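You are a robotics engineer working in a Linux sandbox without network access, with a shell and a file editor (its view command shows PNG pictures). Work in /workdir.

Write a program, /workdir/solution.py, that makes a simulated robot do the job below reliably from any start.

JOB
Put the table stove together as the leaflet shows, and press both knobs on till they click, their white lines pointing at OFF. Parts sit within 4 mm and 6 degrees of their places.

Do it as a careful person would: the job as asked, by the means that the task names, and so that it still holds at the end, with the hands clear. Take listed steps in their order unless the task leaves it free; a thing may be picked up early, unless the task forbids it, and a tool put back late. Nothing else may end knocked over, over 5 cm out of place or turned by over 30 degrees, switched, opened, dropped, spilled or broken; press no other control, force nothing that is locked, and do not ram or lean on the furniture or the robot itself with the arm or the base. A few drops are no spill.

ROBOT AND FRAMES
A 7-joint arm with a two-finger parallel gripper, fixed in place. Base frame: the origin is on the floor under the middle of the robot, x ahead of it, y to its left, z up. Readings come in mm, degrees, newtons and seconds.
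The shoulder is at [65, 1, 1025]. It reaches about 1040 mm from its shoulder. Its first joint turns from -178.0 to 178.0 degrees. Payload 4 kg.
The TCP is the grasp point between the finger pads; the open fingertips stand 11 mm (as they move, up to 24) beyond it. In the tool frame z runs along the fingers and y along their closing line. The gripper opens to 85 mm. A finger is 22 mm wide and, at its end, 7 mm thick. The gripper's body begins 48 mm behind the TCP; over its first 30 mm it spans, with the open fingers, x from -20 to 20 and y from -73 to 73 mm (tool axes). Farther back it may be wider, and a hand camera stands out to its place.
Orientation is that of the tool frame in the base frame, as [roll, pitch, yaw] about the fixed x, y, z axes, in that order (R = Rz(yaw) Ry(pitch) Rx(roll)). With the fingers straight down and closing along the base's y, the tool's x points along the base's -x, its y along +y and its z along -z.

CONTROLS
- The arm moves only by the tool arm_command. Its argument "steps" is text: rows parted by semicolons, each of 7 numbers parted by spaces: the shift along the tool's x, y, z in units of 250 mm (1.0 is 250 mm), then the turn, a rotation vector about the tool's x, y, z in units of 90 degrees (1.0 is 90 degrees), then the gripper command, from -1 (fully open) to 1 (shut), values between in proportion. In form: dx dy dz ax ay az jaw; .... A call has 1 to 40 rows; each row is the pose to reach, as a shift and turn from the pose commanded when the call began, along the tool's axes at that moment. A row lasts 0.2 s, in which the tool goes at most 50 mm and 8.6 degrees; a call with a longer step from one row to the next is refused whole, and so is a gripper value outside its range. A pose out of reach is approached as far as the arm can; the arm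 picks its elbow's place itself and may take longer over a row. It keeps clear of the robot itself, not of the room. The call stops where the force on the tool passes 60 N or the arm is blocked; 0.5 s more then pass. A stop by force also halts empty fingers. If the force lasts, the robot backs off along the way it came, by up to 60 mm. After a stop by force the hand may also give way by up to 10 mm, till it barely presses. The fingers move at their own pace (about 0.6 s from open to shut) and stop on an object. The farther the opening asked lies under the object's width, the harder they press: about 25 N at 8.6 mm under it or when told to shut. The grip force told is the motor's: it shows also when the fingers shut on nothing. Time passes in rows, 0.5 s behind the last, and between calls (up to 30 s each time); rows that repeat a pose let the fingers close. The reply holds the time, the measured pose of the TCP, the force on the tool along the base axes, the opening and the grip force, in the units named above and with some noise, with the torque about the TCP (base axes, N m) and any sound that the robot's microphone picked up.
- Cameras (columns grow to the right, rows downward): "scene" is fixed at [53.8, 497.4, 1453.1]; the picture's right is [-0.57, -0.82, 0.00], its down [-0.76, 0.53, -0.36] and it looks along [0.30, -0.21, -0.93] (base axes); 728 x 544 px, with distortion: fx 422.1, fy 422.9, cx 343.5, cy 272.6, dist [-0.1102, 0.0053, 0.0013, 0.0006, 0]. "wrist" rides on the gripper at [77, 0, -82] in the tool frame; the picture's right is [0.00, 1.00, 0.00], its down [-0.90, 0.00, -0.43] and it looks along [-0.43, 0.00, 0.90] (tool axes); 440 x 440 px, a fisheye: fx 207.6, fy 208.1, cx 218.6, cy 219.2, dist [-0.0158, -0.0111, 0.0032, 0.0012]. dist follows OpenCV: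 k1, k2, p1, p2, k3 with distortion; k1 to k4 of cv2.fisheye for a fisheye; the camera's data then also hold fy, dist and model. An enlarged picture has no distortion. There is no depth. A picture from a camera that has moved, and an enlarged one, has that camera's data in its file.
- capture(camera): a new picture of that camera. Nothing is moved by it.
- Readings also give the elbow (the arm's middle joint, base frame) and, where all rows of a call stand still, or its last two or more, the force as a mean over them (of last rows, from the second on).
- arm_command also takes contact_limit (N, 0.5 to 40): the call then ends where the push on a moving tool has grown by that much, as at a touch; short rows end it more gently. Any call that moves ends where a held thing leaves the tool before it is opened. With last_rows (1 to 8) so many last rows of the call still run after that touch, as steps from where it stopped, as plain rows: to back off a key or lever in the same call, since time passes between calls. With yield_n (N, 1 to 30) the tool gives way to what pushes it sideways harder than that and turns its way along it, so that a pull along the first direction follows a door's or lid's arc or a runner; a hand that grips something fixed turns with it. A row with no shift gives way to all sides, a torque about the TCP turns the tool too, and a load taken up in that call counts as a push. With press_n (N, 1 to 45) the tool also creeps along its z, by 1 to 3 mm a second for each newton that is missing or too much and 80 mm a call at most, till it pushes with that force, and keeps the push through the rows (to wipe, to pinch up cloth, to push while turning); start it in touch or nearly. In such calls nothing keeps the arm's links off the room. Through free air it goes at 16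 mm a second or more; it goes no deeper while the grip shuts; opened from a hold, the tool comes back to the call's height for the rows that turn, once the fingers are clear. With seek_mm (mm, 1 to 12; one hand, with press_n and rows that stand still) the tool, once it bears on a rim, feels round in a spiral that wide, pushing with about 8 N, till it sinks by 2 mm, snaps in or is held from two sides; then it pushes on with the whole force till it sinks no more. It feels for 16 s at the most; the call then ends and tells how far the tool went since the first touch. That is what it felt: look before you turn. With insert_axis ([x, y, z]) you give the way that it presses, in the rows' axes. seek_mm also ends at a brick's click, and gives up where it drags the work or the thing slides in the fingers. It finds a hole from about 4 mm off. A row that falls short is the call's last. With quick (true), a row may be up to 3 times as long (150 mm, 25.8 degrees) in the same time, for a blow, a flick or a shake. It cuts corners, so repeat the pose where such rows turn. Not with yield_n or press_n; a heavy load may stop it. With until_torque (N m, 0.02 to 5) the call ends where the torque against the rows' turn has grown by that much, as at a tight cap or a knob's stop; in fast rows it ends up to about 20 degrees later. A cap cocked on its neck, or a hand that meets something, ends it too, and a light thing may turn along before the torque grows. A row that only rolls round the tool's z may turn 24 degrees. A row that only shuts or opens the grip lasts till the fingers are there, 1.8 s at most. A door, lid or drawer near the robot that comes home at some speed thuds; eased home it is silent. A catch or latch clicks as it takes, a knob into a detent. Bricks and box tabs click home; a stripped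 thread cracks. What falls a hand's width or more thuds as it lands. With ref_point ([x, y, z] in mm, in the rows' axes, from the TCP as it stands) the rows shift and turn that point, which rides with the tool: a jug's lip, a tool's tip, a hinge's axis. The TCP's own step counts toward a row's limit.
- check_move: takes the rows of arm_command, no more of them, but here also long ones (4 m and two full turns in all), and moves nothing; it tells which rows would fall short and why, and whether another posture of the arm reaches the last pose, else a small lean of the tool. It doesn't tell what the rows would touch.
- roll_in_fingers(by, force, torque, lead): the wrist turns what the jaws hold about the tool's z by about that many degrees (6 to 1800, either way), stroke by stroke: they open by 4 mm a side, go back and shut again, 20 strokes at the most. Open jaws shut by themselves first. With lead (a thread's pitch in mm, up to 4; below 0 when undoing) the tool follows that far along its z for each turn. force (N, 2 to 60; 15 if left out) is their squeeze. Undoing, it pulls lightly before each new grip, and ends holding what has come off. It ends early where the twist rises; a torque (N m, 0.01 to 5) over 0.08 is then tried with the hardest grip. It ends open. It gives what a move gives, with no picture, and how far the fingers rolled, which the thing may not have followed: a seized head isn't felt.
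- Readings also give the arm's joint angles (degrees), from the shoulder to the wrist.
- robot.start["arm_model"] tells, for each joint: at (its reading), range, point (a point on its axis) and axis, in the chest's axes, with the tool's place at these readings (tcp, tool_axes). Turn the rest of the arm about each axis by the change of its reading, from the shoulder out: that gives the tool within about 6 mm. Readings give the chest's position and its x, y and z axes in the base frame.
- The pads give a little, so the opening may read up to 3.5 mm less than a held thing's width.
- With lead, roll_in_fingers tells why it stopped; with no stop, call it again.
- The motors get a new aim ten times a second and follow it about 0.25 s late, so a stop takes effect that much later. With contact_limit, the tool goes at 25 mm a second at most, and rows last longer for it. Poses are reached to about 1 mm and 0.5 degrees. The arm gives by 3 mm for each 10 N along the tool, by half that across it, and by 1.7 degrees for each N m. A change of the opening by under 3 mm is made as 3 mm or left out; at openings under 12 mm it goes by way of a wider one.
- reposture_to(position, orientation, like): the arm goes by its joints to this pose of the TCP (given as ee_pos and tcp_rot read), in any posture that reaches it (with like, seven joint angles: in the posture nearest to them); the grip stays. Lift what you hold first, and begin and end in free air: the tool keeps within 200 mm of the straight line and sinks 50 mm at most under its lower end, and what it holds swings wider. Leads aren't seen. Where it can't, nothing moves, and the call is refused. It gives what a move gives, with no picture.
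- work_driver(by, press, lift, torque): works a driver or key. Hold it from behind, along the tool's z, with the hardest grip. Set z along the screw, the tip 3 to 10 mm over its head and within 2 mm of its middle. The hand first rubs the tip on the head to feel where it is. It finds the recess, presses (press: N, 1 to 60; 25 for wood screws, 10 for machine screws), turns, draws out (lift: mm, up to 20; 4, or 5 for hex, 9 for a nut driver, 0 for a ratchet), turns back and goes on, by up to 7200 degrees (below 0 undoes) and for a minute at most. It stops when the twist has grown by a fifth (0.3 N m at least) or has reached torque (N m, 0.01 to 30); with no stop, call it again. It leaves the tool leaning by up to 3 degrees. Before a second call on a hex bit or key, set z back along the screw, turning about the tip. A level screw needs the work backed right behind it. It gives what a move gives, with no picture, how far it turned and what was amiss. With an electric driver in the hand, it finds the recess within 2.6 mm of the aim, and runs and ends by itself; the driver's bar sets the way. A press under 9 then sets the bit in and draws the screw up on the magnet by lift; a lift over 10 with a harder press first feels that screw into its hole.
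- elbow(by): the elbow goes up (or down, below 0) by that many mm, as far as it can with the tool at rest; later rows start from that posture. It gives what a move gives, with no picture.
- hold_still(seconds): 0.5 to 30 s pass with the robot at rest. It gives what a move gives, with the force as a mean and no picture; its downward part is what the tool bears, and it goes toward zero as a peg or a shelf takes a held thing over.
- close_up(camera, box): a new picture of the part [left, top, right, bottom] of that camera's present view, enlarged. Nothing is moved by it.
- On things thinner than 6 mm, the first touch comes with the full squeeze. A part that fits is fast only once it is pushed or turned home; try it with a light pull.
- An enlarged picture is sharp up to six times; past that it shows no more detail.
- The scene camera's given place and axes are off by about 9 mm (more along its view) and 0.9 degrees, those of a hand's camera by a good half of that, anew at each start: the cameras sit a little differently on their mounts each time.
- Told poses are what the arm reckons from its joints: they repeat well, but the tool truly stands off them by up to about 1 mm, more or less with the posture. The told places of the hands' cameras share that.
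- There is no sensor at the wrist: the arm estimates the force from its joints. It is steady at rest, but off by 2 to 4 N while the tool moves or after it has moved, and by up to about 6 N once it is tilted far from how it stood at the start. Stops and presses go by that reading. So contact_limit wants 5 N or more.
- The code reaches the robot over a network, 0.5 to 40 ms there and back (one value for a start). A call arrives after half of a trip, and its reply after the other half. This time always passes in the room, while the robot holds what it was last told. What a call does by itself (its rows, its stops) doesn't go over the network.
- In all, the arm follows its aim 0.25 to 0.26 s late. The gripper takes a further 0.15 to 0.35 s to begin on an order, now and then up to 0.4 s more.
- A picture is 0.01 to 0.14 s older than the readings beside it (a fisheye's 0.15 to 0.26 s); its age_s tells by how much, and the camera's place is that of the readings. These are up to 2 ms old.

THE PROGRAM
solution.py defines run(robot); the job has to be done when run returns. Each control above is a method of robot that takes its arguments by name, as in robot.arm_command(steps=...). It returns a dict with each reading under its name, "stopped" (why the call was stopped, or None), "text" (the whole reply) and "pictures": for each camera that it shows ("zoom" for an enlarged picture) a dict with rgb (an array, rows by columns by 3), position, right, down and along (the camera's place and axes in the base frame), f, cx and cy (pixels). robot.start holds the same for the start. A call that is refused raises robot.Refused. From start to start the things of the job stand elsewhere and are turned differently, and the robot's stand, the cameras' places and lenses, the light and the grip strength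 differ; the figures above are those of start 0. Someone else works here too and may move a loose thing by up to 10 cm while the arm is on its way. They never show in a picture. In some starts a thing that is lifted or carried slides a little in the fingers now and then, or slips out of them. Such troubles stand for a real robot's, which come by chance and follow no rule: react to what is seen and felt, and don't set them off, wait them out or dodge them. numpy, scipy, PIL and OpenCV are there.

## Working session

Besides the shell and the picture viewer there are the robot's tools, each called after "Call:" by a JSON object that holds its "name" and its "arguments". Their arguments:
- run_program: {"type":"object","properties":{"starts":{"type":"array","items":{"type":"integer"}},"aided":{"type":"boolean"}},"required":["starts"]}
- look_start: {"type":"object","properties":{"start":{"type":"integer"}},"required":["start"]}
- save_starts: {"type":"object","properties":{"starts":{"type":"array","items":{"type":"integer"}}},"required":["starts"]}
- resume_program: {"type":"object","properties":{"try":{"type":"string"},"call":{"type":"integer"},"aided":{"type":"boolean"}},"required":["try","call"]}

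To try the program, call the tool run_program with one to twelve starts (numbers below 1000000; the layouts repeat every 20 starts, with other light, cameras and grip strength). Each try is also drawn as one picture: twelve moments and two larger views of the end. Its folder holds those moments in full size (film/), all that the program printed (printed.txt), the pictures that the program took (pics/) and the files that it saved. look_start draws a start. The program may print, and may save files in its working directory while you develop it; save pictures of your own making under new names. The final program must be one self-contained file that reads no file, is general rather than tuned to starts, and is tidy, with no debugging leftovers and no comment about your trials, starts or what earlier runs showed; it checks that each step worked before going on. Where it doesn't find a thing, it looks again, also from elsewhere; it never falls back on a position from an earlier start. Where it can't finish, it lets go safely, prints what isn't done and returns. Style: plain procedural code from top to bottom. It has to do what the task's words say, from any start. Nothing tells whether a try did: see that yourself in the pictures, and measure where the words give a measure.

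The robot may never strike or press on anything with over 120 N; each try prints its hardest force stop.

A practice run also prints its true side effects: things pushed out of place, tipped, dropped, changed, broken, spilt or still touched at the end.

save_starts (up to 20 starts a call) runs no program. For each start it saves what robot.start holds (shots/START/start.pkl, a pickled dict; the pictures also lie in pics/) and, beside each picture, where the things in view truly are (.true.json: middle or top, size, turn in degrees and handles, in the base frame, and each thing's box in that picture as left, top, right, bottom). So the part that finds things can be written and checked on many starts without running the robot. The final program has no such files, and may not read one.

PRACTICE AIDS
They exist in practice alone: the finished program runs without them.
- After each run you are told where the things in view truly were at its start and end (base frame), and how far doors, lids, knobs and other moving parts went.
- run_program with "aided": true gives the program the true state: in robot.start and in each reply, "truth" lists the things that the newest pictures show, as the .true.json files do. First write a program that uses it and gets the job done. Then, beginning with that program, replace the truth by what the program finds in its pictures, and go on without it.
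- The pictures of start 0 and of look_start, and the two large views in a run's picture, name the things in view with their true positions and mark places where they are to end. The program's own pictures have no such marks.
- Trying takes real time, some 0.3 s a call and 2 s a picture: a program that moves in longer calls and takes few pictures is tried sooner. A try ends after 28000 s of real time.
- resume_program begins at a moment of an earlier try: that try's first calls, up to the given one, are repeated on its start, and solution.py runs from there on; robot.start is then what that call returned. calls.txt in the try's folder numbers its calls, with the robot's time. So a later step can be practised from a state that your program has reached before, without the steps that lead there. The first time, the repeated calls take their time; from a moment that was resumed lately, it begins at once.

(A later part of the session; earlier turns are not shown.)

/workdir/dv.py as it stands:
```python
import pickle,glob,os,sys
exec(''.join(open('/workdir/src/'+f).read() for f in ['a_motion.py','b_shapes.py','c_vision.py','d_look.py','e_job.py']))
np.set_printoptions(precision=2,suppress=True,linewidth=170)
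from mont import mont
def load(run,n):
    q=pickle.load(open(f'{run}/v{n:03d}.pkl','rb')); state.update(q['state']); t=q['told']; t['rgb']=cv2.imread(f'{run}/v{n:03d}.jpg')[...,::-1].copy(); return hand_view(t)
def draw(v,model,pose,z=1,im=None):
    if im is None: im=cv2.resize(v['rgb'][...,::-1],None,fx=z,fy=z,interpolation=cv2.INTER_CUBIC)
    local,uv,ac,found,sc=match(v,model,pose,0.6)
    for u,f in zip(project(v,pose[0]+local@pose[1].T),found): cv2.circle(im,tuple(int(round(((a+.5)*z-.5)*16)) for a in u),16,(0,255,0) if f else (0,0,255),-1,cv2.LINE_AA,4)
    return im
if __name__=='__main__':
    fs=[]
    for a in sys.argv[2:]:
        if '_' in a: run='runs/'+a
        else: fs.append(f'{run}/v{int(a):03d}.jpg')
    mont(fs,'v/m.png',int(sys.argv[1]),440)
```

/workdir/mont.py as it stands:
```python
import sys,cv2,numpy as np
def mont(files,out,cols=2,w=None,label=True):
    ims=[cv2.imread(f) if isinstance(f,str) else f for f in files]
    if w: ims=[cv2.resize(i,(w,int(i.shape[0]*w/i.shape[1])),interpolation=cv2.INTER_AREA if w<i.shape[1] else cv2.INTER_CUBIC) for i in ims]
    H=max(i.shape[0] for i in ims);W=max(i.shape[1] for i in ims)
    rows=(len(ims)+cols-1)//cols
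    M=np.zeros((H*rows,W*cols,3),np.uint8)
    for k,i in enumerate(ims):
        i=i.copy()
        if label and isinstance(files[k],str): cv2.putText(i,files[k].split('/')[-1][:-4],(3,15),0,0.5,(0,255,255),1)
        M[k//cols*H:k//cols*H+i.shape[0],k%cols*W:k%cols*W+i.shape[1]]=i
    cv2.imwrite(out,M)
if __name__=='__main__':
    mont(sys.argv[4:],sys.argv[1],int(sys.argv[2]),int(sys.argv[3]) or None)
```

Call:
{"name": "run_program", "arguments": {"starts": [49,45,74,26,27,28,30,31,32,33,35,36]}}

```text
start 49: the program ran to its end; ended at 519 s after 453 calls; force stops 0; side effects: none; picture: runs/014_start49/film.png
truly, at the start (base frame, mm): table stove middle [569.0, 458.0, 782.0], turned -46.0 degrees; drip tray middle [138.0, 674.0, 746.0], turned -101.0 degrees; large burner cup middle [233.0, 509.0, 756.0], turned -71.0 degrees; large burner head middle [330.0, 397.0, 749.0], turned -114.0 degrees; pan support middle [299.0, 844.0, 772.0], turned 82.0 degrees; drip tray middle [750.0, 89.0, 746.0], turned -23.0 degrees; small burner cup middle [538.0, 188.0, 756.0], turned -99.0 degrees; small burner head middle [852.0, 279.0, 749.0], turned 110.0 degrees; pan support middle [969.0, 194.0, 772.0], turned -32.0 degrees; simmer cap middle [305.0, 319.0, 749.0], turned -121.0 degrees; stove knob middle [381.0, 311.0, 753.0], turned -26.0 degrees; stove knob middle [450.0, 264.0, 753.0], turned -140.0 degrees
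truly, at the end (base frame, mm): table stove middle [569.0, 458.0, 782.0], turned -46.0 degrees; drip tray middle [490.0, 584.0, 816.0], turned -136.0 degrees; large burner cup middle [490.0, 584.0, 828.0], turned -92.0 degrees; large burner head middle [490.0, 585.0, 847.0], turned -119.0 degrees; pan support middle [489.0, 584.0, 842.0], turned 134.0 degrees; drip tray middle [678.0, 389.0, 816.0], turned -5.0 degrees; small burner cup middle [677.0, 391.0, 828.0], turned -96.0 degrees; small burner head middle [678.0, 390.0, 847.0], turned 98.0 degrees; pan support middle [678.0, 390.0, 842.0], turned -47.0 degrees; simmer cap middle [489.0, 586.0, 858.0], turned -127.0 degrees; stove knob middle [462.0, 433.0, 824.0], turned -46.0 degrees; stove knob middle [525.0, 368.0, 824.0], turned -46.0 degrees; stove leaflet middle [713.0, 708.0, 873.0], turned -44.0 degrees
The stove is put together, with both knobs at OFF.

start 45: the program ran to its end; ended at 554 s after 483 calls; force stops 0; side effects: none; picture: runs/014_start45/film.png
truly, at the start (base frame, mm): table stove middle [592.0, 456.0, 782.0], turned 137.0 degrees; drip tray middle [121.0, 649.0, 746.0], turned -33.0 degrees; large burner cup middle [240.0, 503.0, 756.0], turned 66.0 degrees; large burner head middle [290.0, 417.0, 749.0], turned -65.0 degrees; pan support middle [375.0, 810.0, 772.0], turned 64.0 degrees; drip tray middle [767.0, 69.0, 746.0], turned -108.0 degrees; small burner cup middle [374.0, 279.0, 756.0], turned 137.0 degrees; small burner head middle [475.0, 197.0, 749.0], turned -91.0 degrees; pan support middle [927.0, 211.0, 772.0], turned 61.0 degrees; simmer cap middle [432.0, 308.0, 749.0], turned -138.0 degrees; stove knob middle [392.0, 378.0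, 753.0], turned 130.0 degrees; stove knob middle [532.0, 246.0, 753.0], turned -60.0 degrees
truly, at the end (base frame, mm): table stove middle [592.0, 456.0, 782.0], turned 137.0 degrees; drip tray middle [480.0, 518.0, 816.0], turned -44.0 degrees; large burner cup middle [678.0, 335.0, 828.0], turned 18.0 degrees; large burner head middle [679.0, 335.0, 847.0], turned -100.0 degrees; pan support middle [679.0, 335.0, 842.0], turned -43.0 degrees; drip tray middle [679.0, 335.0, 816.0], turned -81.0 degrees; small burner cup middle [480.0, 518.0, 828.0], turned 141.0 degrees; small burner head middle [480.0, 518.0, 847.0], turned -72.0 degrees; pan support middle [481.0, 518.0, 842.0], turned 137.0 degrees; simmer cap middle [679.0, 335.0, 858.0], turned -141.0 degrees; stove knob middle [631.0, 549.0, 824.0], turned 139.0 degrees; stove knob middle [697.0, 488.0, 824.0], turned 137.0 degrees; stove leaflet middle [791.0, 670.0, 873.0], turned -53.0 degrees
The stove is put together, with both knobs at OFF.

start 74: the program ran to its end; ended at 524 s after 451 calls; force stops 0; side effects: none; picture: runs/014_start74/film.png
truly, at the start (base frame, mm): table stove middle [449.0, 584.0, 782.0], turned -44.0 degrees; drip tray middle [-20.0, 711.0, 746.0], turned -119.0 degrees; large burner cup middle [124.0, 550.0, 756.0], turned -142.0 degrees; large burner head middle [245.0, 485.0, 749.0], turned -50.0 degrees; pan support middle [165.0, 872.0, 772.0], turned -115.0 degrees; drip tray middle [710.0, 114.0, 746.0], turned -149.0 degrees; small burner cup middle [498.0, 228.0, 756.0], turned -157.0 degrees; small burner head middle [602.0, 250.0, 749.0], turned -14.0 degrees; pan support middle [886.0, 324.0, 772.0], turned 96.0 degrees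; simmer cap middle [93.0, 612.0, 749.0], turned 56.0 degrees; stove knob middle [377.0, 403.0, 753.0], turned 127.0 degrees; stove knob middle [396.0, 287.0, 753.0], turned 155.0 degrees
truly, at the end (base frame, mm): table stove middle [449.0, 584.0, 782.0], turned -44.0 degrees; drip tray middle [364.0, 706.0, 816.0], turned -144.0 degrees; large burner cup middle [365.0, 707.0, 828.0], turned -152.0 degrees; large burner head middle [365.0, 707.0, 847.0], turned -59.0 degrees; pan support middle [365.0, 707.0, 842.0], turned -134.0 degrees; drip tray middle [560.0, 519.0, 816.0], turned -119.0 degrees; small burner cup middle [560.0, 520.0, 828.0], turned -142.0 degrees; small burner head middle [559.0, 520.0, 847.0], turned 2.0 degrees; pan support middle [561.0, 519.0, 842.0], turned 46.0 degrees; simmer cap middle [365.0, 707.0, 858.0], turned 32.0 degrees; stove knob middle [343.0, 553.0, 824.0], turned -43.0 degrees; stove knob middle [408.0, 491.0, 824.0], turned -44.0 degrees
The stove is put together, with both knobs at OFF.

start 26: the program ran to its end; ended at 534 s after 461 calls; force stops 0; side effects: none; picture: runs/014_start26/film.png
truly, at the start (base frame, mm): table stove middle [540.0, 507.0, 782.0], turned -43.0 degrees; drip tray middle [109.0, 678.0, 746.0], turned 22.0 degrees; large burner cup middle [227.0, 451.0, 756.0], turned 42.0 degrees; large burner head middle [352.0, 387.0, 749.0], turned 47.0 degrees; pan support middle [293.0, 835.0, 772.0], turned 164.0 degrees; drip tray middle [691.0, 21.0, 746.0], turned 91.0 degrees; small burner cup middle [564.0, 160.0, 756.0], turned -59.0 degrees; small burner head middle [505.0, 205.0, 749.0], turned 144.0 degrees; pan support middle [911.0, 257.0, 772.0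], turned -167.0 degrees; simmer cap middle [425.0, 333.0, 749.0], turned 123.0 degrees; stove knob middle [373.0, 274.0, 753.0], turned 179.0 degrees; stove knob middle [497.0, 288.0, 753.0], turned -48.0 degrees
truly, at the end (base frame, mm): table stove middle [540.0, 507.0, 782.0], turned -43.0 degrees; drip tray middle [455.0, 630.0, 816.0], turned -16.0 degrees; large burner cup middle [456.0, 629.0, 828.0], turned 31.0 degrees; large burner head middle [456.0, 629.0, 847.0], turned 57.0 degrees; pan support middle [455.0, 630.0, 842.0], turned 136.0 degrees; drip tray middle [651.0, 444.0, 816.0], turned 125.0 degrees; small burner cup middle [651.0, 444.0, 828.0], turned -40.0 degrees; small burner head middle [652.0, 445.0, 847.0], turned 149.0 degrees; pan support middle [651.0, 444.0, 842.0], turned 137.0 degrees; simmer cap middle [455.0, 629.0, 858.0], turned 134.0 degrees; stove knob middle [500.0, 415.0, 824.0], turned -43.0 degrees; stove knob middle [434.0, 477.0, 824.0], turned -43.0 degrees; stove leaflet middle [747.0, 713.0, 873.0], turned -52.0 degrees
The stove is put together, with both knobs at OFF.

start 27: the program ran to its end; ended at 498 s after 445 calls; force stops 0; side effects: none; picture: runs/014_start27/film.png
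truly, at the start (base frame, mm): table stove middle [476.0, 511.0, 782.0], turned -49.0 degrees; drip tray middle [33.0, 665.0, 746.0], turned -136.0 degrees; large burner cup middle [118.0, 529.0, 756.0], turned -45.0 degrees; large burner head middle [233.0, 445.0, 749.0], turned -16.0 degrees; pan support middle [189.0, 805.0, 772.0], turned -19.0 degrees; drip tray middle [678.0, 97.0, 746.0], turned -150.0 degrees; small burner cup middle [520.0, 182.0, 756.0], turned 2.0 degrees; small burner head middle [419.0, 207.0, 749.0], turned -45.0 degrees; pan support middle [874.0, 262.0, 772.0], turned 102.0 degrees; simmer cap middle [282.0, 392.0, 749.0], turned 91.0 degrees; stove knob middle [337.0, 338.0, 753.0], turned -39.0 degrees; stove knob middle [360.0, 268.0, 753.0], turned 69.0 degrees
truly, at the end (base frame, mm): table stove middle [476.0, 511.0, 782.0], turned -49.0 degrees; drip tray middle [401.0, 641.0, 816.0], turned -162.0 degrees; large burner cup middle [402.0, 641.0, 828.0], turned -69.0 degrees; large burner head middle [402.0, 641.0, 847.0], turned -25.0 degrees; pan support middle [401.0, 641.0, 842.0], turned -48.0 degrees; drip tray middle [579.0, 438.0, 816.0], turned -122.0 degrees; small burner cup middle [581.0, 438.0, 828.0], turned 16.0 degrees; small burner head middle [580.0, 438.0, 847.0], turned -32.0 degrees; pan support middle [580.0, 439.0, 842.0], turned 41.0 degrees; simmer cap middle [403.0, 642.0, 858.0], turned 96.0 degrees; stove knob middle [368.0, 490.0, 824.0], turned -49.0 degrees; stove knob middle [427.0, 423.0, 824.0], turned -48.0 degrees; stove leaflet middle [650.0, 756.0, 873.0], turned -51.0 degrees
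The stove is put together, with both knobs at OFF.

start 28: the program ran to its end; ended at 520 s after 446 calls; force stops 0; side effects: none; picture: runs/014_start28/film.png
truly, at the start (base frame, mm): table stove middle [503.0, 438.0, 782.0], turned -51.0 degrees; drip tray middle [83.0, 589.0, 746.0], turned 166.0 degrees; large burner cup middle [179.0, 433.0, 756.0], turned -43.0 degrees; large burner head middle [242.0, 378.0, 749.0], turned -30.0 degrees; pan support middle [264.0, 812.0, 772.0], turned 1.0 degrees; drip tray middle [683.0, 35.0, 746.0], turned 171.0 degrees; small burner cup middle [510.0, 109.0, 756.0], turned -133.0 degrees; small burner head middle [454.0, 175.0, 749.0], turned -38.0 degrees; pan support middle [870.0, 187.0, 772.0], turned -102.0 degrees; simmer cap middle [305.0, 309.0, 749.0], turned -49.0 degrees; stove knob middle [366.0, 289.0, 753.0], turned -29.0 degrees; stove knob middle [414.0, 236.0, 753.0], turned -75.0 degrees
truly, at the end (base frame, mm): table stove middle [503.0, 438.0, 782.0], turned -51.0 degrees; drip tray middle [435.0, 570.0, 816.0], turned 137.0 degrees; large burner cup middle [434.0, 570.0, 828.0], turned -70.0 degrees; large burner head middle [435.0, 570.0, 847.0], turned -43.0 degrees; pan support middle [435.0, 571.0, 842.0], turned 39.0 degrees; drip tray middle [605.0, 361.0, 816.0], turned -164.0 degrees; small burner cup middle [605.0, 361.0, 828.0], turned -109.0 degrees; small burner head middle [606.0, 361.0, 847.0], turned -29.0 degrees; pan support middle [605.0, 360.0, 842.0], turned -141.0 degrees; simmer cap middle [435.0, 570.0, 858.0], turned -24.0 degrees; stove knob middle [394.0, 421.0, 824.0], turned -51.0 degrees; stove knob middle [451.0, 352.0,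 824.0], turned -51.0 degrees
The stove is put together, with both knobs at OFF.

start 30: the program ran to its end; ended at 537 s after 450 calls; force stops 0; side effects: none; picture: runs/014_start30/film.png
truly, at the start (base frame, mm): table stove middle [378.0, 494.0, 782.0], turned -41.0 degrees; drip tray middle [-85.0, 709.0, 746.0], turned 116.0 degrees; large burner cup middle [17.0, 522.0, 756.0], turned 154.0 degrees; large burner head middle [93.0, 448.0, 749.0], turned -55.0 degrees; pan support middle [147.0, 836.0, 772.0], turned -51.0 degrees; drip tray middle [535.0, 114.0, 746.0], turned -52.0 degrees; small burner cup middle [379.0, 139.0, 756.0], turned -95.0 degrees; small burner head middle [344.0, 235.0, 749.0], turned 13.0 degrees; pan support middle [682.0, 218.0, 772.0], turned -47.0 degrees; simmer cap middle [169.0, 408.0, 749.0], turned -150.0 degrees; stove knob middle [189.0, 339.0, 753.0], turned -35.0 degrees; stove knob middle [249.0, 291.0, 753.0], turned 148.0 degrees
truly, at the end (base frame, mm): table stove middle [378.0, 494.0, 782.0], turned -41.0 degrees; drip tray middle [287.0, 613.0, 816.0], turned 106.0 degrees; large burner cup middle [286.0, 612.0, 828.0], turned 129.0 degrees; large burner head middle [286.0, 612.0, 847.0], turned -65.0 degrees; pan support middle [287.0, 614.0, 842.0], turned -41.0 degrees; drip tray middle [492.0, 436.0, 816.0], turned -26.0 degrees; small burner cup middle [491.0, 436.0, 828.0], turned -57.0 degrees; small burner head middle [491.0, 437.0, 847.0], turned 24.0 degrees; pan support middle [492.0, 437.0, 842.0], turned -41.0 degrees; simmer cap middle [286.0, 613.0, 858.0], turned -160.0 degrees; stove knob middle [274.0, 459.0, 824.0], turned -41.0 degrees; stove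 knob middle [342.0, 400.0, 824.0], turned -41.0 degrees
The stove is put together, with both knobs at OFF.

start 31: the program ran to its end; ended at 200 s after 140 calls; force stops 0; side effects: none; picture: runs/014_start31/film.png
truly, at the start (base frame, mm): table stove middle [545.0, 402.0, 782.0], turned -45.0 degrees; drip tray middle [46.0, 647.0, 746.0], turned -136.0 degrees; large burner cup middle [126.0, 536.0, 756.0], turned 48.0 degrees; large burner head middle [246.0, 417.0, 749.0], turned -141.0 degrees; pan support middle [311.0, 841.0, 772.0], turned -67.0 degrees; drip tray middle [694.0, -64.0, 746.0], turned 73.0 degrees; small burner cup middle [629.0, 66.0, 756.0], turned 141.0 degrees; small burner head middle [553.0, 129.0, 749.0], turned 99.0 degrees; pan support middle [880.0, 158.0, 772.0], turned -82.0 degrees; simmer cap middle [225.0, 324.0, 749.0], turned 34.0 degrees; stove knob middle [316.0, 370.0, 753.0], turned -51.0 degrees; stove knob middle [401.0, 242.0, 753.0], turned -113.0 degrees
truly, at the end (base frame, mm): table stove middle [545.0, 402.0, 782.0], turned -45.0 degrees; drip tray middle [46.0, 647.0, 746.0], turned -136.0 degrees; large burner cup middle [126.0, 536.0, 756.0], turned 48.0 degrees; large burner head middle [246.0, 417.0, 749.0], turned -141.0 degrees; pan support middle [311.0, 841.0, 772.0], turned -67.0 degrees; drip tray middle [462.0, 527.0, 816.0], turned 96.0 degrees; small burner cup middle [629.0, 66.0, 756.0], turned 141.0 degrees; small burner head middle [553.0, 129.0, 749.0], turned 99.0 degrees; pan support middle [880.0, 158.0, 772.0], turned -82.0 degrees; simmer cap middle [225.0, 324.0, 749.0], turned 34.0 degrees; stove knob middle [316.0, 370.0, 753.0], turned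 -51.0 degrees; stove knob middle [401.0, 242.0, 753.0], turned -113.0 degrees; stove leaflet middle [743.0, 597.0, 873.0], turned -41.0 degrees
Not done: tray, large cup, small cup, large head, small head, cap, support, support, knob, knob

start 32: the program ran to its end; ended at 512 s after 445 calls; force stops 0; side effects: none; picture: runs/014_start32/film.png
truly, at the start (base frame, mm): table stove middle [498.0, 456.0, 782.0], turned -49.0 degrees; drip tray middle [56.0, 621.0, 746.0], turned -34.0 degrees; large burner cup middle [138.0, 499.0, 756.0], turned -47.0 degrees; large burner head middle [205.0, 414.0, 749.0], turned -39.0 degrees; pan support middle [241.0, 772.0, 772.0], turned 70.0 degrees; drip tray middle [694.0, 52.0, 746.0], turned 137.0 degrees; small burner cup middle [516.0, 137.0, 756.0], turned -40.0 degrees; small burner head middle [455.0, 195.0, 749.0], turned 175.0 degrees; pan support middle [829.0, 239.0, 772.0], turned 129.0 degrees; simmer cap middle [261.0, 361.0, 749.0], turned 67.0 degrees; stove knob middle [334.0, 338.0, 753.0], turned 15.0 degrees; stove knob middle [361.0, 239.0, 753.0], turned -71.0 degrees
truly, at the end (base frame, mm): table stove middle [498.0, 456.0, 782.0], turned -49.0 degrees; drip tray middle [426.0, 586.0, 816.0], turned -62.0 degrees; large burner cup middle [426.0, 586.0, 828.0], turned -75.0 degrees; large burner head middle [425.0, 586.0, 847.0], turned -51.0 degrees; pan support middle [427.0, 587.0, 842.0], turned 41.0 degrees; drip tray middle [603.0, 382.0, 816.0], turned 146.0 degrees; small burner cup middle [602.0, 381.0, 828.0], turned -31.0 degrees; small burner head middle [602.0, 382.0, 847.0], turned -175.0 degrees; pan support middle [603.0, 382.0, 842.0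], turned 131.0 degrees; simmer cap middle [426.0, 586.0, 858.0], turned 69.0 degrees; stove knob middle [390.0, 436.0, 824.0], turned -49.0 degrees; stove knob middle [449.0, 368.0, 824.0], turned -49.0 degrees; stove leaflet middle [723.0, 645.0, 873.0], turned -38.0 degrees
The stove is put together, with both knobs at OFF.

start 33: the program ran to its end; ended at 504 s after 454 calls; force stops 0; side effects: none; picture: runs/014_start33/film.png
truly, at the start (base frame, mm): table stove middle [512.0, 482.0, 782.0], turned -42.0 degrees; drip tray middle [59.0, 645.0, 746.0], turned -82.0 degrees; large burner cup middle [166.0, 502.0, 756.0], turned -42.0 degrees; large burner head middle [240.0, 442.0, 749.0], turned -121.0 degrees; pan support middle [305.0, 848.0, 772.0], turned 22.0 degrees; drip tray middle [731.0, 87.0, 746.0], turned 104.0 degrees; small burner cup middle [525.0, 169.0, 756.0], turned -57.0 degrees; small burner head middle [464.0, 238.0, 749.0], turned 156.0 degrees; pan support middle [895.0, 242.0, 772.0], turned 162.0 degrees; simmer cap middle [286.0, 396.0, 749.0], turned -43.0 degrees; stove knob middle [338.0, 338.0, 753.0], turned -36.0 degrees; stove knob middle [415.0, 295.0, 753.0], turned -85.0 degrees
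truly, at the end (base frame, mm): table stove middle [512.0, 482.0, 782.0], turned -42.0 degrees; drip tray middle [423.0, 602.0, 816.0], turned -101.0 degrees; large burner cup middle [423.0, 601.0, 828.0], turned -61.0 degrees; large burner head middle [423.0, 601.0, 847.0], turned -140.0 degrees; pan support middle [423.0, 603.0, 842.0], turned 48.0 degrees; drip tray middle [625.0, 422.0, 816.0], turned 138.0 degrees; small burner cup middle [625.0, 421.0, 828.0], turned -39.0 degrees; small burner head middle [625.0, 421.0, 847.0], turned 158.0 degrees; pan support middle [626.0, 422.0, 842.0], turned 138.0 degrees; simmer cap middle [424.0, 601.0, 858.0], turned -47.0 degrees; stove knob middle [407.0, 448.0, 824.0], turned -41.0 degrees; stove knob middle [474.0, 388.0, 824.0], turned -42.0 degrees
The stove is put together, with both knobs at OFF.

start 35: the program ran to its end; ended at 645 s after 569 calls; force stops 0; side effects: none; picture: runs/014_start35/film.png
truly, at the start (base frame, mm): table stove middle [529.0, 460.0, 782.0], turned -43.0 degrees; drip tray middle [92.0, 587.0, 746.0], turned 26.0 degrees; large burner cup middle [206.0, 443.0, 756.0], turned 36.0 degrees; large burner head middle [249.0, 376.0, 749.0], turned -45.0 degrees; pan support middle [297.0, 865.0, 772.0], turned -141.0 degrees; drip tray middle [704.0, 94.0, 746.0], turned 47.0 degrees; small burner cup middle [440.0, 147.0, 756.0], turned -39.0 degrees; small burner head middle [510.0, 184.0, 749.0], turned -68.0 degrees; pan support middle [875.0, 217.0, 772.0], turned -38.0 degrees; simmer cap middle [355.0, 352.0, 749.0], turned -22.0 degrees; stove knob middle [303.0, 310.0, 753.0], turned -143.0 degrees; stove knob middle [374.0, 228.0, 753.0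], turned -70.0 degrees
truly, at the end (base frame, mm): table stove middle [529.0, 460.0, 782.0], turned -43.0 degrees; drip tray middle [444.0, 581.0, 816.0], turned -10.0 degrees; large burner cup middle [443.0, 581.0, 828.0], turned 15.0 degrees; large burner head middle [443.0, 581.0, 847.0], turned -68.0 degrees; pan support middle [444.0, 581.0, 842.0], turned -133.0 degrees; drip tray middle [641.0, 397.0, 816.0], turned 64.0 degrees; small burner cup middle [640.0, 397.0, 828.0], turned -22.0 degrees; small burner head middle [640.0, 396.0, 847.0], turned -51.0 degrees; pan support middle [641.0, 398.0, 842.0], turned -43.0 degrees; simmer cap middle [443.0, 582.0, 858.0], turned -13.0 degrees; stove knob middle [424.0, 428.0, 824.0], turned -43.0 degrees; stove knob middle [489.0, 367.0, 824.0], turned -43.0 degrees; stove leaflet middle [676.0, 692.0, 873.0], turned -48.0 degrees
The stove is put together, with both knobs at OFF.

start 36: the program ran to its end; ended at 540 s after 468 calls; force stops 0; side effects: none; picture: runs/014_start36/film.png
truly, at the start (base frame, mm): table stove middle [413.0, 507.0, 782.0], turned -52.0 degrees; drip tray middle [-58.0, 679.0, 746.0], turned -157.0 degrees; large burner cup middle [109.0, 475.0, 756.0], turned -178.0 degrees; large burner head middle [175.0, 381.0, 749.0], turned -161.0 degrees; pan support middle [123.0, 804.0, 772.0], turned 33.0 degrees; drip tray middle [691.0, 82.0, 746.0], turned 39.0 degrees; small burner cup middle [383.0, 134.0, 756.0], turned 141.0 degrees; small burner head middle [459.0, 154.0, 749.0], turned 51.0 degrees; pan support middle [800.0, 238.0, 772.0], turned 131.0 degrees; simmer cap middle [400.0, 221.0, 749.0], turned -104.0 degrees; stove knob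 middle [246.0, 303.0, 753.0], turned -35.0 degrees; stove knob middle [270.0, 224.0, 753.0], turned 49.0 degrees
truly, at the end (base frame, mm): table stove middle [413.0, 507.0, 782.0], turned -52.0 degrees; drip tray middle [348.0, 640.0, 816.0], turned -159.0 degrees; large burner cup middle [348.0, 641.0, 828.0], turned 164.0 degrees; large burner head middle [348.0, 641.0, 847.0], turned -163.0 degrees; pan support middle [348.0, 641.0, 842.0], turned 38.0 degrees; drip tray middle [512.0, 427.0, 816.0], turned 59.0 degrees; small burner cup middle [513.0, 427.0, 828.0], turned 162.0 degrees; small burner head middle [513.0, 427.0, 847.0], turned 57.0 degrees; pan support middle [513.0, 427.0, 842.0], turned -142.0 degrees; simmer cap middle [348.0, 642.0, 858.0], turned -77.0 degrees; stove knob middle [304.0, 493.0, 824.0], turned -53.0 degrees; stove knob middle [359.0, 422.0, 824.0], turned -52.0 degrees; stove leaflet middle [617.0, 731.0, 873.0], turned -44.0 degrees
The stove is put together, with both knobs at OFF.
```

```bash
cd /workdir && ./rep.sh 014; sed -n 1,16p runs/014_start31/log.txt | cut -c1-330
```

```text
== runs/014_start26 [461 p107] END 533.7 cpu 28
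52:  [161 p47] feel_for_seat  -> None [456.1 629.8 811.1] F[-3.3  8.   7.5]
54: [163 p47] SHORT [453.  624.9 915.7] [459.2 615.2 906.2] [58.9, 56.8, 6.5, 41.8, -6.4, 68.5, 6.4] joints allow a turn about the tool's z of: [190.0
165:   [408 p98] SHORT [430.5 472.3 859. ] [430.6 472.4 847.5] [48.6, 42.2, -5.5, 84.6, 6.0, 40.8, -9.7] joints allow a turn about the tool's z of: [2
186:   [454 p106] SHORT [503.8 419.4 860.6] [503.9 419.5 851.5] [42.2, 61.3, -4.8, 42.4, 4.8, 88.2, 1.3] joints allow a turn about the tool's z of: [1
  repostures 2
  lower large cup 9.32
  hold large cup p47 [ 0.6 -0.1  1.7] [-0.4  2.4 -0.1] 0.88
  hold small head p67 [-0.3 -0.1  2.6] [0.2 0.3 0. ] 0.96
  hold support p81 [-5.7  0.1  0.6] [-0.1 -4.5 -0.1] 0.7
  lower knob 6.09
  hold knob p106 [ 1.1 -0.2  3.4] [-0.1  1.3  0. ] 0.92
  offsets 0.4 0.5 0.9 0.3 0.9 0.5 0.9 6.2 0.5 7.8 1.0 0.4 0.5
== runs/014_start27 [445 p103] END 497.6 cpu 29
156:   [394 p95] SHORT [365.4 488.6 861. ] [365.4 488.7 849.5] [70.0, 40.6, 16.5, 88.3, -10.3, 41.9, -9.9] joints allow a turn about the tool's z of: 
176:   [438 p102] SHORT [431.5 426.3 861. ] [431.5 426.3 849.3] [54.9, 53.1, 15.4, 61.1, -13.2, 78.2, 1.8] joints allow a turn about the tool's z of: 
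  offsets 0.6 1.2 1.1 0.4 1.4 0.8 2.3 1.3 0.7 0.2 0.3
== runs/014_start28 [446 p103] END 520.0 cpu 29
157:   [399 p95] SHORT [390.8 418.1 859.6] [390.8 418.1 847.9] [56.7, 35.4, 5.9, 98.3, -2.3, 35.0, -10.9] joints allow a turn about the tool's z of: [
177:   [439 p102] SHORT [448.3 348.8 856.8] [448.4 348.9 847.5] [44.3, 34.2, 3.5, 100.7, -3.4, 33.6, 0.3] joints allow a turn about the tool's z of: [
  repostures 2
  offsets 0.4 0.3 0.1 0.4 1.0 0.8 1.1 0.8 0.4 0.5 0.4
== runs/014_start30 [450 p108] END 536.5 cpu 32
60: [171 p50] take  -> False 
165:   [402 p100] SHORT [270.  454.6 858. ] [270.1 454.6 848.4] [65.9, 32.6, -2.7, 104.0, 10.8, 33.1, -27.7] joints allow a turn about the tool's z of
185:   [442 p107] SHORT [344.9 403.3 857.1] [344.9 403.3 847.9] [34.2, 50.4, -38.5, 78.9, 27.7, 72.0, 153.4] joints allow a turn about the tool's z of
  offsets 1.1 0.7 0.3 0.4 0.3 0.8 0.5 1.9 0.9 0.2 0.3
== runs/014_start31 [140 p46] END 199.7 cpu 32
39:[138 p46] fit_part  -> False 
  repostures 2
  offsets 0.3
== runs/014_start32 [445 p103] END 512.1 cpu 29
157:   [398 p95] SHORT [386.  432.7 859.5] [386.  432.7 847.7] [62.2, 36.4, 12.6, 96.8, -9.8, 36.2, -4.3] joints allow a turn about the tool's z of: [
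177:   [438 p102] SHORT [445.3 365.1 857.1] [445.4 365.2 847.4] [51.2, 35.3, 11.7, 99.0, -11.7, 35.1, 7.3] joints allow a turn about the tool's z of: 
  repostures 2
  offsets 0.5 0.6 0.4 0.7 1.1 0.2 0.8 1.8 1.6 0.5 0.5
== runs/014_start33 [454 p103] END 503.6 cpu 29
156:   [402 p95] SHORT [403.1 443.3 859.3] [403.1 443.3 847.7] [57.6, 38.1, 8.4, 92.9, -8.4, 37.9, 3.6] joints allow a turn about the tool's z of: [22
176:   [447 p102] SHORT [470.6 384.  859.3] [470.6 384.1 847.6] [44.6, 38.4, 4.5, 92.2, -7.9, 38.4, 12.9] joints allow a turn about the tool's z of: [
  offsets 0.4 0.4 0.4 0.9 0.6 1.4 1.4 1.9 1.8 0.4 0.3
== runs/014_start35 [569 p128] END 644.9 cpu 47
32:  [117 p37] STOP stopped in row 4: the held thing left the tool; the commanded pose is now the measured one  [704.6  91.8 832.1] [ 1.9  0.5 -0.7] 0
33: [117 p37] set_in_place  -> False 
40: [133 p41] take  -> False 
65:  [194 p54] STOP stopped in row 2: the held thing left the tool; the commanded pose is now the measured one  [206.6 440.7 795.6] [ 2.3 -0.4 -0.7] 4
66:  [197 p54] put_back  -> None 
67: [197 p54] take  -> False 
106:  [293 p73] STOP stopped in row 5: the held thing left the tool; the commanded pose is now the measured one  [249.1 374.2 853.4] [ 2.7  0.2 -0.6] 
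107: [293 p73] set_in_place  -> False 
200:   [519 p120] SHORT [427.  431.9 857.7] [427.  431.9 848.1] [59.1, 54.6, 22.0, 59.8, -16.6, 80.2, 7.4] joints allow a turn about the tool's z of: 
220:   [562 p127] SHORT [493.3 370.1 859. ] [493.3 370.1 847.6] [49.2, 55.2, 20.1, 58.1, -14.8, 81.0, 15.8] joints allow a turn about the tool's z of:
  offsets 1.0 0.1 0.2 0.4 0.0 0.8 0.4 1.3 0.9 0.7 0.4
== runs/014_start36 [468 p109] END 539.7 cpu 32
157:   [400 p95] SHORT [299.7 490.2 858.9] [299.6 490.2 849.2] [80.4, 37.7, 20.2, 95.5, -10.1, 37.7, -20.8] joints allow a turn about the tool's z of:
171: [415 p99] take  -> False 
187:   [461 p108] SHORT [361.9 424.1 857.6] [361.8 424.2 848.1] [63.1, 48.3, 20.9, 73.4, -18.8, 73.3, -1.8] joints allow a turn about the tool's z of:
  repostures 2
  offsets 0.8 0.6 0.3 0.2 0.4 0.3 0.6 0.2 0.5 0.3 0.2
== runs/014_start45 [483 p112] END 554.5 cpu 37
120: [306 p77] take  -> False 
170:   [433 p104] SHORT [691.7 481.8 863.8] [691.8 481.9 848.4] [37.5, 64.6, 6.8, 37.8, -12.3, 57.9, 15.9] joints allow a turn about the tool's z of: 
190:   [476 p111] SHORT [625.6 542.6 863.5] [625.7 542.7 847.8] [44.6, 61.5, 5.0, 44.9, -7.9, 52.5, 9.5] joints allow a turn about the tool's z of: [2
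  hold knob p103 [1.3 1.7 0.9] [-0.   0.3 -0. ] 0.95
  offsets 0.6 0.5 0.2 0.7 0.6 0.9 0.4 0.6 1.0 0.3 0.0
== runs/014_start49 [453 p105] END 519.1 cpu 30
159:   [403 p97] SHORT [458.4 428.1 858.6] [458.4 428.2 847. ] [44.6, 40.8, -4.3, 87.4, 5.3, 40.1, -7.9] joints allow a turn about the tool's z of: [2
179:   [446 p104] SHORT [528.8 370.9 858.7] [528.8 370.9 847.1] [37.1, 58.5, -3.9, 49.1, 3.7, 83.6, 3.6] joints allow a turn about the tool's z of: [2
  offsets 0.4 1.1 0.3 1.0 0.2 1.1 0.9 0.3 1.1 0.3 0.1
== runs/014_start74 [451 p103] END 524.2 cpu 29
156:   [399 p95] SHORT [345.4 556.1 858.9] [345.4 556.1 847. ] [62.8, 60.6, 4.1, 43.9, -5.9, 84.3, -12.2] joints allow a turn about the tool's z of: [
176:   [444 p102] SHORT [410.9 494.7 859. ] [410.9 494.7 847.4] [53.8, 60.4, -0.7, 44.7, -0.4, 86.5, -8.0] joints allow a turn about the tool's z of: 
  offsets 0.5 0.7 0.3 0.3 1.1 0.9 0.7 0.9 0.9 0.5 0.3
[2 p0] move_by_joints ([ 473.2  353.3 1051.4]) -> None [45.9, 25.3, 11.2, 73.9, -8.0, 71.6, 17.6]
[6 p3] see_stove () -> True [526.3 410.  802.3]y-44.4t0.0
[44 p21] calibrate () -> True [537.4 411.2 810.7]y-44.8t0.0 [5.2, -6.31, -10.15, -0.08, 0.31, 0.42]
[48 p22] look_around  -> None support[311, 843]0.67 large cup[127, 540]0.60
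[51 p23] look_around  -> None large head[245, 421]0.75 support[311, 843]0.67 cap[224, 328]0.67 knob[315, 372]0.65 knob[42, 656]0.64 large cup[126, 539]0.63
[54 p24] look_around  -> None knob[403, 244]0.75 small head[550, 133]0.75 knob[318, 373]0.69 large head[249, 415]0.69 cap[227, 326]0.67 support[311, 843]0.67 knob[42, 656]0.64 large cup[126, 539]0.63
[57 p25] look_around  -> None small head[555, 131]0.75 knob[403, 244]0.75 knob[318, 373]0.69 large head[249, 415]0.69 tray[694, -62]0.68 cap[227, 326]0.67 support[311, 843]0.67 knob[42, 656]0.64 large cup[126, 539]0.63 small cup[629, 69]0.61
[60 p26] look_around  -> None small head[555, 131]0.75 knob[403, 244]0.75 support[879, 160]0.72 knob[318, 373]0.69 large head[249, 415]0.69 tray[694, -62]0.68 cap[227, 326]0.67 support[311, 843]0.67 knob[42, 656]0.64 large cup[126, 539]0.63 small cup[630, 70]0.60
[60 p26] > fit_part (tray (-135.00 29.70) 2)
 [60 p26] plan_grip  -> (30.17 0 52.65) 
 [64 p27] look_around  -> None small head[555, 131]0.75 knob[403, 244]0.75 support[879, 160]0.72 knob[318, 373]0.69 large head[249, 415]0.69 cap[227, 326]0.67 support[311, 843]0.67 tray[695, -61]0.64 knob[42, 656]0.64 large cup[126, 539]0.63 small cup[630, 70]0.60
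 [65 p28] measure (tray [694.5 -61.7 740.7]y0.0t0.0 12) -> ([694.2 -63.1 740.3]y-0.0t0.2 0.95) 
 [65 p28] plan_grip  -> (30.17 0 52.65) 
  [69 p29] measure (tray [694.2 -63.1 740.3]y-0.0t0.2 4) -> ([693.9 -63.1 740.1]y2.0t0.3 0.91) 
  [80 p30] check_hold  -> True [ 0.7 -1.5 24.3] tilt [ 0.1  0.3 -0. ] q 0.92 gap 48.4
 [80 p30] take  -> True 
```

```bash
cd /workdir && sed -n '42,57p;108,150p;180,188p' runs/014_start26/log.txt | cut -c1-200; python3 dv.py 3 014_start31 22 23 34 35 36 45
```

```text
 [132 p42] measure (large cup [226.6 451.5 739.4]y0.0t0.0 12) -> ([226.9 450.5 739.7]y0.0t0.1 0.97) 
 [132 p42] plan_grip  -> (76.71 12 57.89) 
  [136 p43] measure (large cup [226.9 450.5 739.7]y0.0t0.1 4) -> ([226.8 450.7 739.4]y-0.0t0.3 0.94) 
  [146 p44] check_hold  -> True [-4.3  0.  38. ] tilt [ 0.3 -0.1  0.1] q 0.85 gap 58.8
 [146 p44] take  -> True 
  [150 p45] check_hold  -> True [-4.3  0.1 38.1] tilt [ 0.7 -0.   0.1] q 0.90 gap 58.8
  [151 p46] measure (large tube [454.5 628.7 809.4]y-43.3t0.0 6) -> ([454.4 628.6 809.3]y-43.3t0.0 0.97) 
  [158 p46] lower  -> 9.32 [454.5 628.5 820.6] F[ 0.  -0.8 -0.4]
  [160 p47] check_hold  -> True [-3.7  0.  39.8] tilt [-0.4  2.4 -0.1] q 0.88 gap 58.8
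   [161 p47] text   [453.2 624.6 850.7] [-3.3  8.   7.5] 58.4
  [161 p47] feel_for_seat  -> None [456.1 629.8 811.1] F[-3.3  8.   7.5]
 [161 p47] set_in_place  -> True 
 [163 p47] SHORT [453.  624.9 915.7] [459.2 615.2 906.2] [58.9, 56.8, 6.5, 41.8, -6.4, 68.5, 6.4] joints allow a turn about the tool's z of: [190.0, -180.0]
chest position: [-0.1, -0.0, 1024.8]
chest axes: [[1.0, 0.0, 0.0], [0.0, 1.0, 0.0], [0.0, 0.0, 1.0]]
  [165 p48] measure (large cup [454.5 628.7 811.4]y-43.3t0.0 8) -> ([455.3 628.2 811.5]y-43.3t0.1 0.95) 
 [269 p71] measure (cap [424.5 332.4 739.4]y0.0t0.0 12) -> ([424.2 331.5 738.7]y-0.0t0.1 0.94) 
 [269 p71] plan_grip  -> (46.71 12 57.89) 
  [273 p72] measure (cap [424.2 331.5 738.7]y-0.0t0.1 4) -> ([424.4 331.4 739.1]y0.0t0.4 1.00) 
  [281 p73] check_hold  -> True [-2.7  0.6 34.6] tilt [-0.3 -0.1 -0.1] q 0.98 gap 27.6
 [281 p73] take  -> True 
  [285 p74] check_hold  -> True [-2.7  0.4 34.7] tilt [0.3 0.4 0.1] q 0.96 gap 27.6
  [286 p75] measure (large head [454.5 628.7 837.4]y-43.3t0.0 6) -> ([455.4 628.3 837.4]y-37.5t0.0 0.96) 
  [292 p75] lower  -> 0.01 [455.2 628.2 848.4] F[-0.2 -0.7  1.8]
 [292 p75] set_in_place  -> True 
  [296 p76] measure (cap [454.5 628.7 848.4]y-43.3t0.0 8) -> ([455.  628.  848.1]y-40.3t0.1 1.00) 
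 [296 p76] inspect  -> <cap [455.  628.  848.1]y-40.3t0.1 s1.00> 
[296 p76] fit_part  -> True 
[296 p76] > fit_part (support (-135.00 29.70) 2)
 [296 p76] plan_grip  -> (120.00 42 91.71) 
 [300 p77] look_around  -> None support[292, 835]0.72 support[910, 257]0.70 knob[373, 274]0.70 knob[498, 288]0.65
 [301 p78] measure (support [293.4 836.  739.4]y30.0t0.0 12) -> ([292.1 835.2 738.8]y118.7t0.4 0.74) 
 [301 p78] plan_grip  -> (118.75 39 91.71) 
  [305 p79] measure (support [292.1 835.2 738.8]y118.7t0.4 4) -> ([292.2 835.2 739.2]y118.8t0.3 0.72) 
  [313 p80] check_hold  -> True [ 5.1 -0.1 92.8] tilt [0.3 0.  0.2] q 0.71 gap 4.8
 [313 p80] take  -> True 
  [317 p81] check_hold  -> True [-0.6  0.  93.4] tilt [-0.1 -4.5 -0.1] q 0.70 gap 4.8
  [318 p82] measure (tray [454.5 628.7 809.4]y-43.3t0.0 6) -> ([454.9 629.  809.3]y-43.3t0.0 0.77) 
  [324 p82] lower  -> -0.66 [454.7 629.6 808.7] F[-2.6  0.3  2.5]
 [324 p82] set_in_place  -> True 
  [328 p83] measure (support [454.5 628.7 809.4]y1.7t0.0 8) -> ([454.4 634.9 803.6]y1.4t0.9 0.48) 
  [331 p84] measure (support [454.5 628.7 809.4]y1.7t0.0 8) -> ([454.  628.8 809.1]y1.2t0.4 0.75) 
 [331 p84] inspect  -> <support [454.  628.8 809.1]y1.2t0.4 s0.75> 
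[331 p84] fit_part  -> True 
[331 p84] > fit_part (support (135.00 29.70) 1)
 [331 p84] plan_grip  -> (57.00 42 1.71) 
 [335 p85] look_around  -> None support[910, 255]0.72 knob[373, 274]0.70 knob[498, 288]0.65
 [336 p86] measure (support [909.6 257.5 739.4]y57.0t0.0 12) -> ([911.1 256.  738.7]y57.9t0.3 0.78) 
 [336 p86] plan_grip  -> (57.89 45 1.71) 
  [340 p87] measure (support [911.1 256.  738.7]y57.9t0.3 4) -> ([911.  256.4 739.2]y57.9t0.4 0.70) 
  [350 p88] check_hold  -> True [-3.2  0.3 93.1] tilt [0.1 0.1 0.1] q 0.69 gap 4.8
 [350 p88] take  -> True 
  [354 p89] check_hold  -> True [-4.5  0.9 93.3] tilt [ 0.2 -1.3  0.2] q 0.70 gap 4.8
  [355 p90] measure (tray [651.  443.6 809.4]y-43.3t0.0 6) -> ([651.  442.8 809.4]y-43.3t0.0 0.81) 
  [361 p90] lower  -> 0.04 [651.6 442.5 809.5] F[-1.  -1.1  1.5]
 [361 p90] set_in_place  -> True 
  [365 p91] measure (support [651.  443.6 809.4]y1.7t0.0 8) -> ([658.7 442.7 802.5]y1.7t0.8 0.36) 
  [367 p91] move_by_joints ([ 449.5  425.5 1016. ]) -> None [43.3, 31.0, -7.4, 71.2, 4.6, 67.7, -3.9]
  [370 p92] measure (support [651.  443.6 809.4]y1.7t0.0 8) -> ([650.6 442.7 809. ]y1.7t0.4 0.73) 
 [433 p103] take  -> True 
  [437 p104] check_hold  -> True [ 1.2  0.6 37.7] tilt [ 0.2 -0.2 -0. ] q 0.93 gap 12.8
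  [438 p105] measure (dots [499.8 414.3 809.4]y-43.3t0.0 6) -> ([499.7 414.1 809.4]y-43.3t0.0 1.00) 
  [445 p105] lower  -> 6.09 [500.1 414.  816.5] F[-0.5  0.6  2.5]
  [447 p106] check_hold  -> True [ 2.3  0.4 41.1] tilt [-0.1  1.3  0. ] q 0.92 gap 12.8
   [453 p106] text  : snap [503.8 419.4 851.6] [-3.3 -2.  17.1] 12.8
   [454 p106] SHORT [503.8 419.4 860.6] [503.9 419.5 851.5] [42.2, 61.3, -4.8, 42.4, 4.8, 88.2, 1.3] joints allow a turn about the tool's z of: [190.0, -190.0]
chest position: [-0.2, -0.0, 1024.8]
chest axes: [[1.0, 0.0, 0.0001], [0.0, 1.0, 0.0001], [-0.0001, -0.0001, 1.0]]
```

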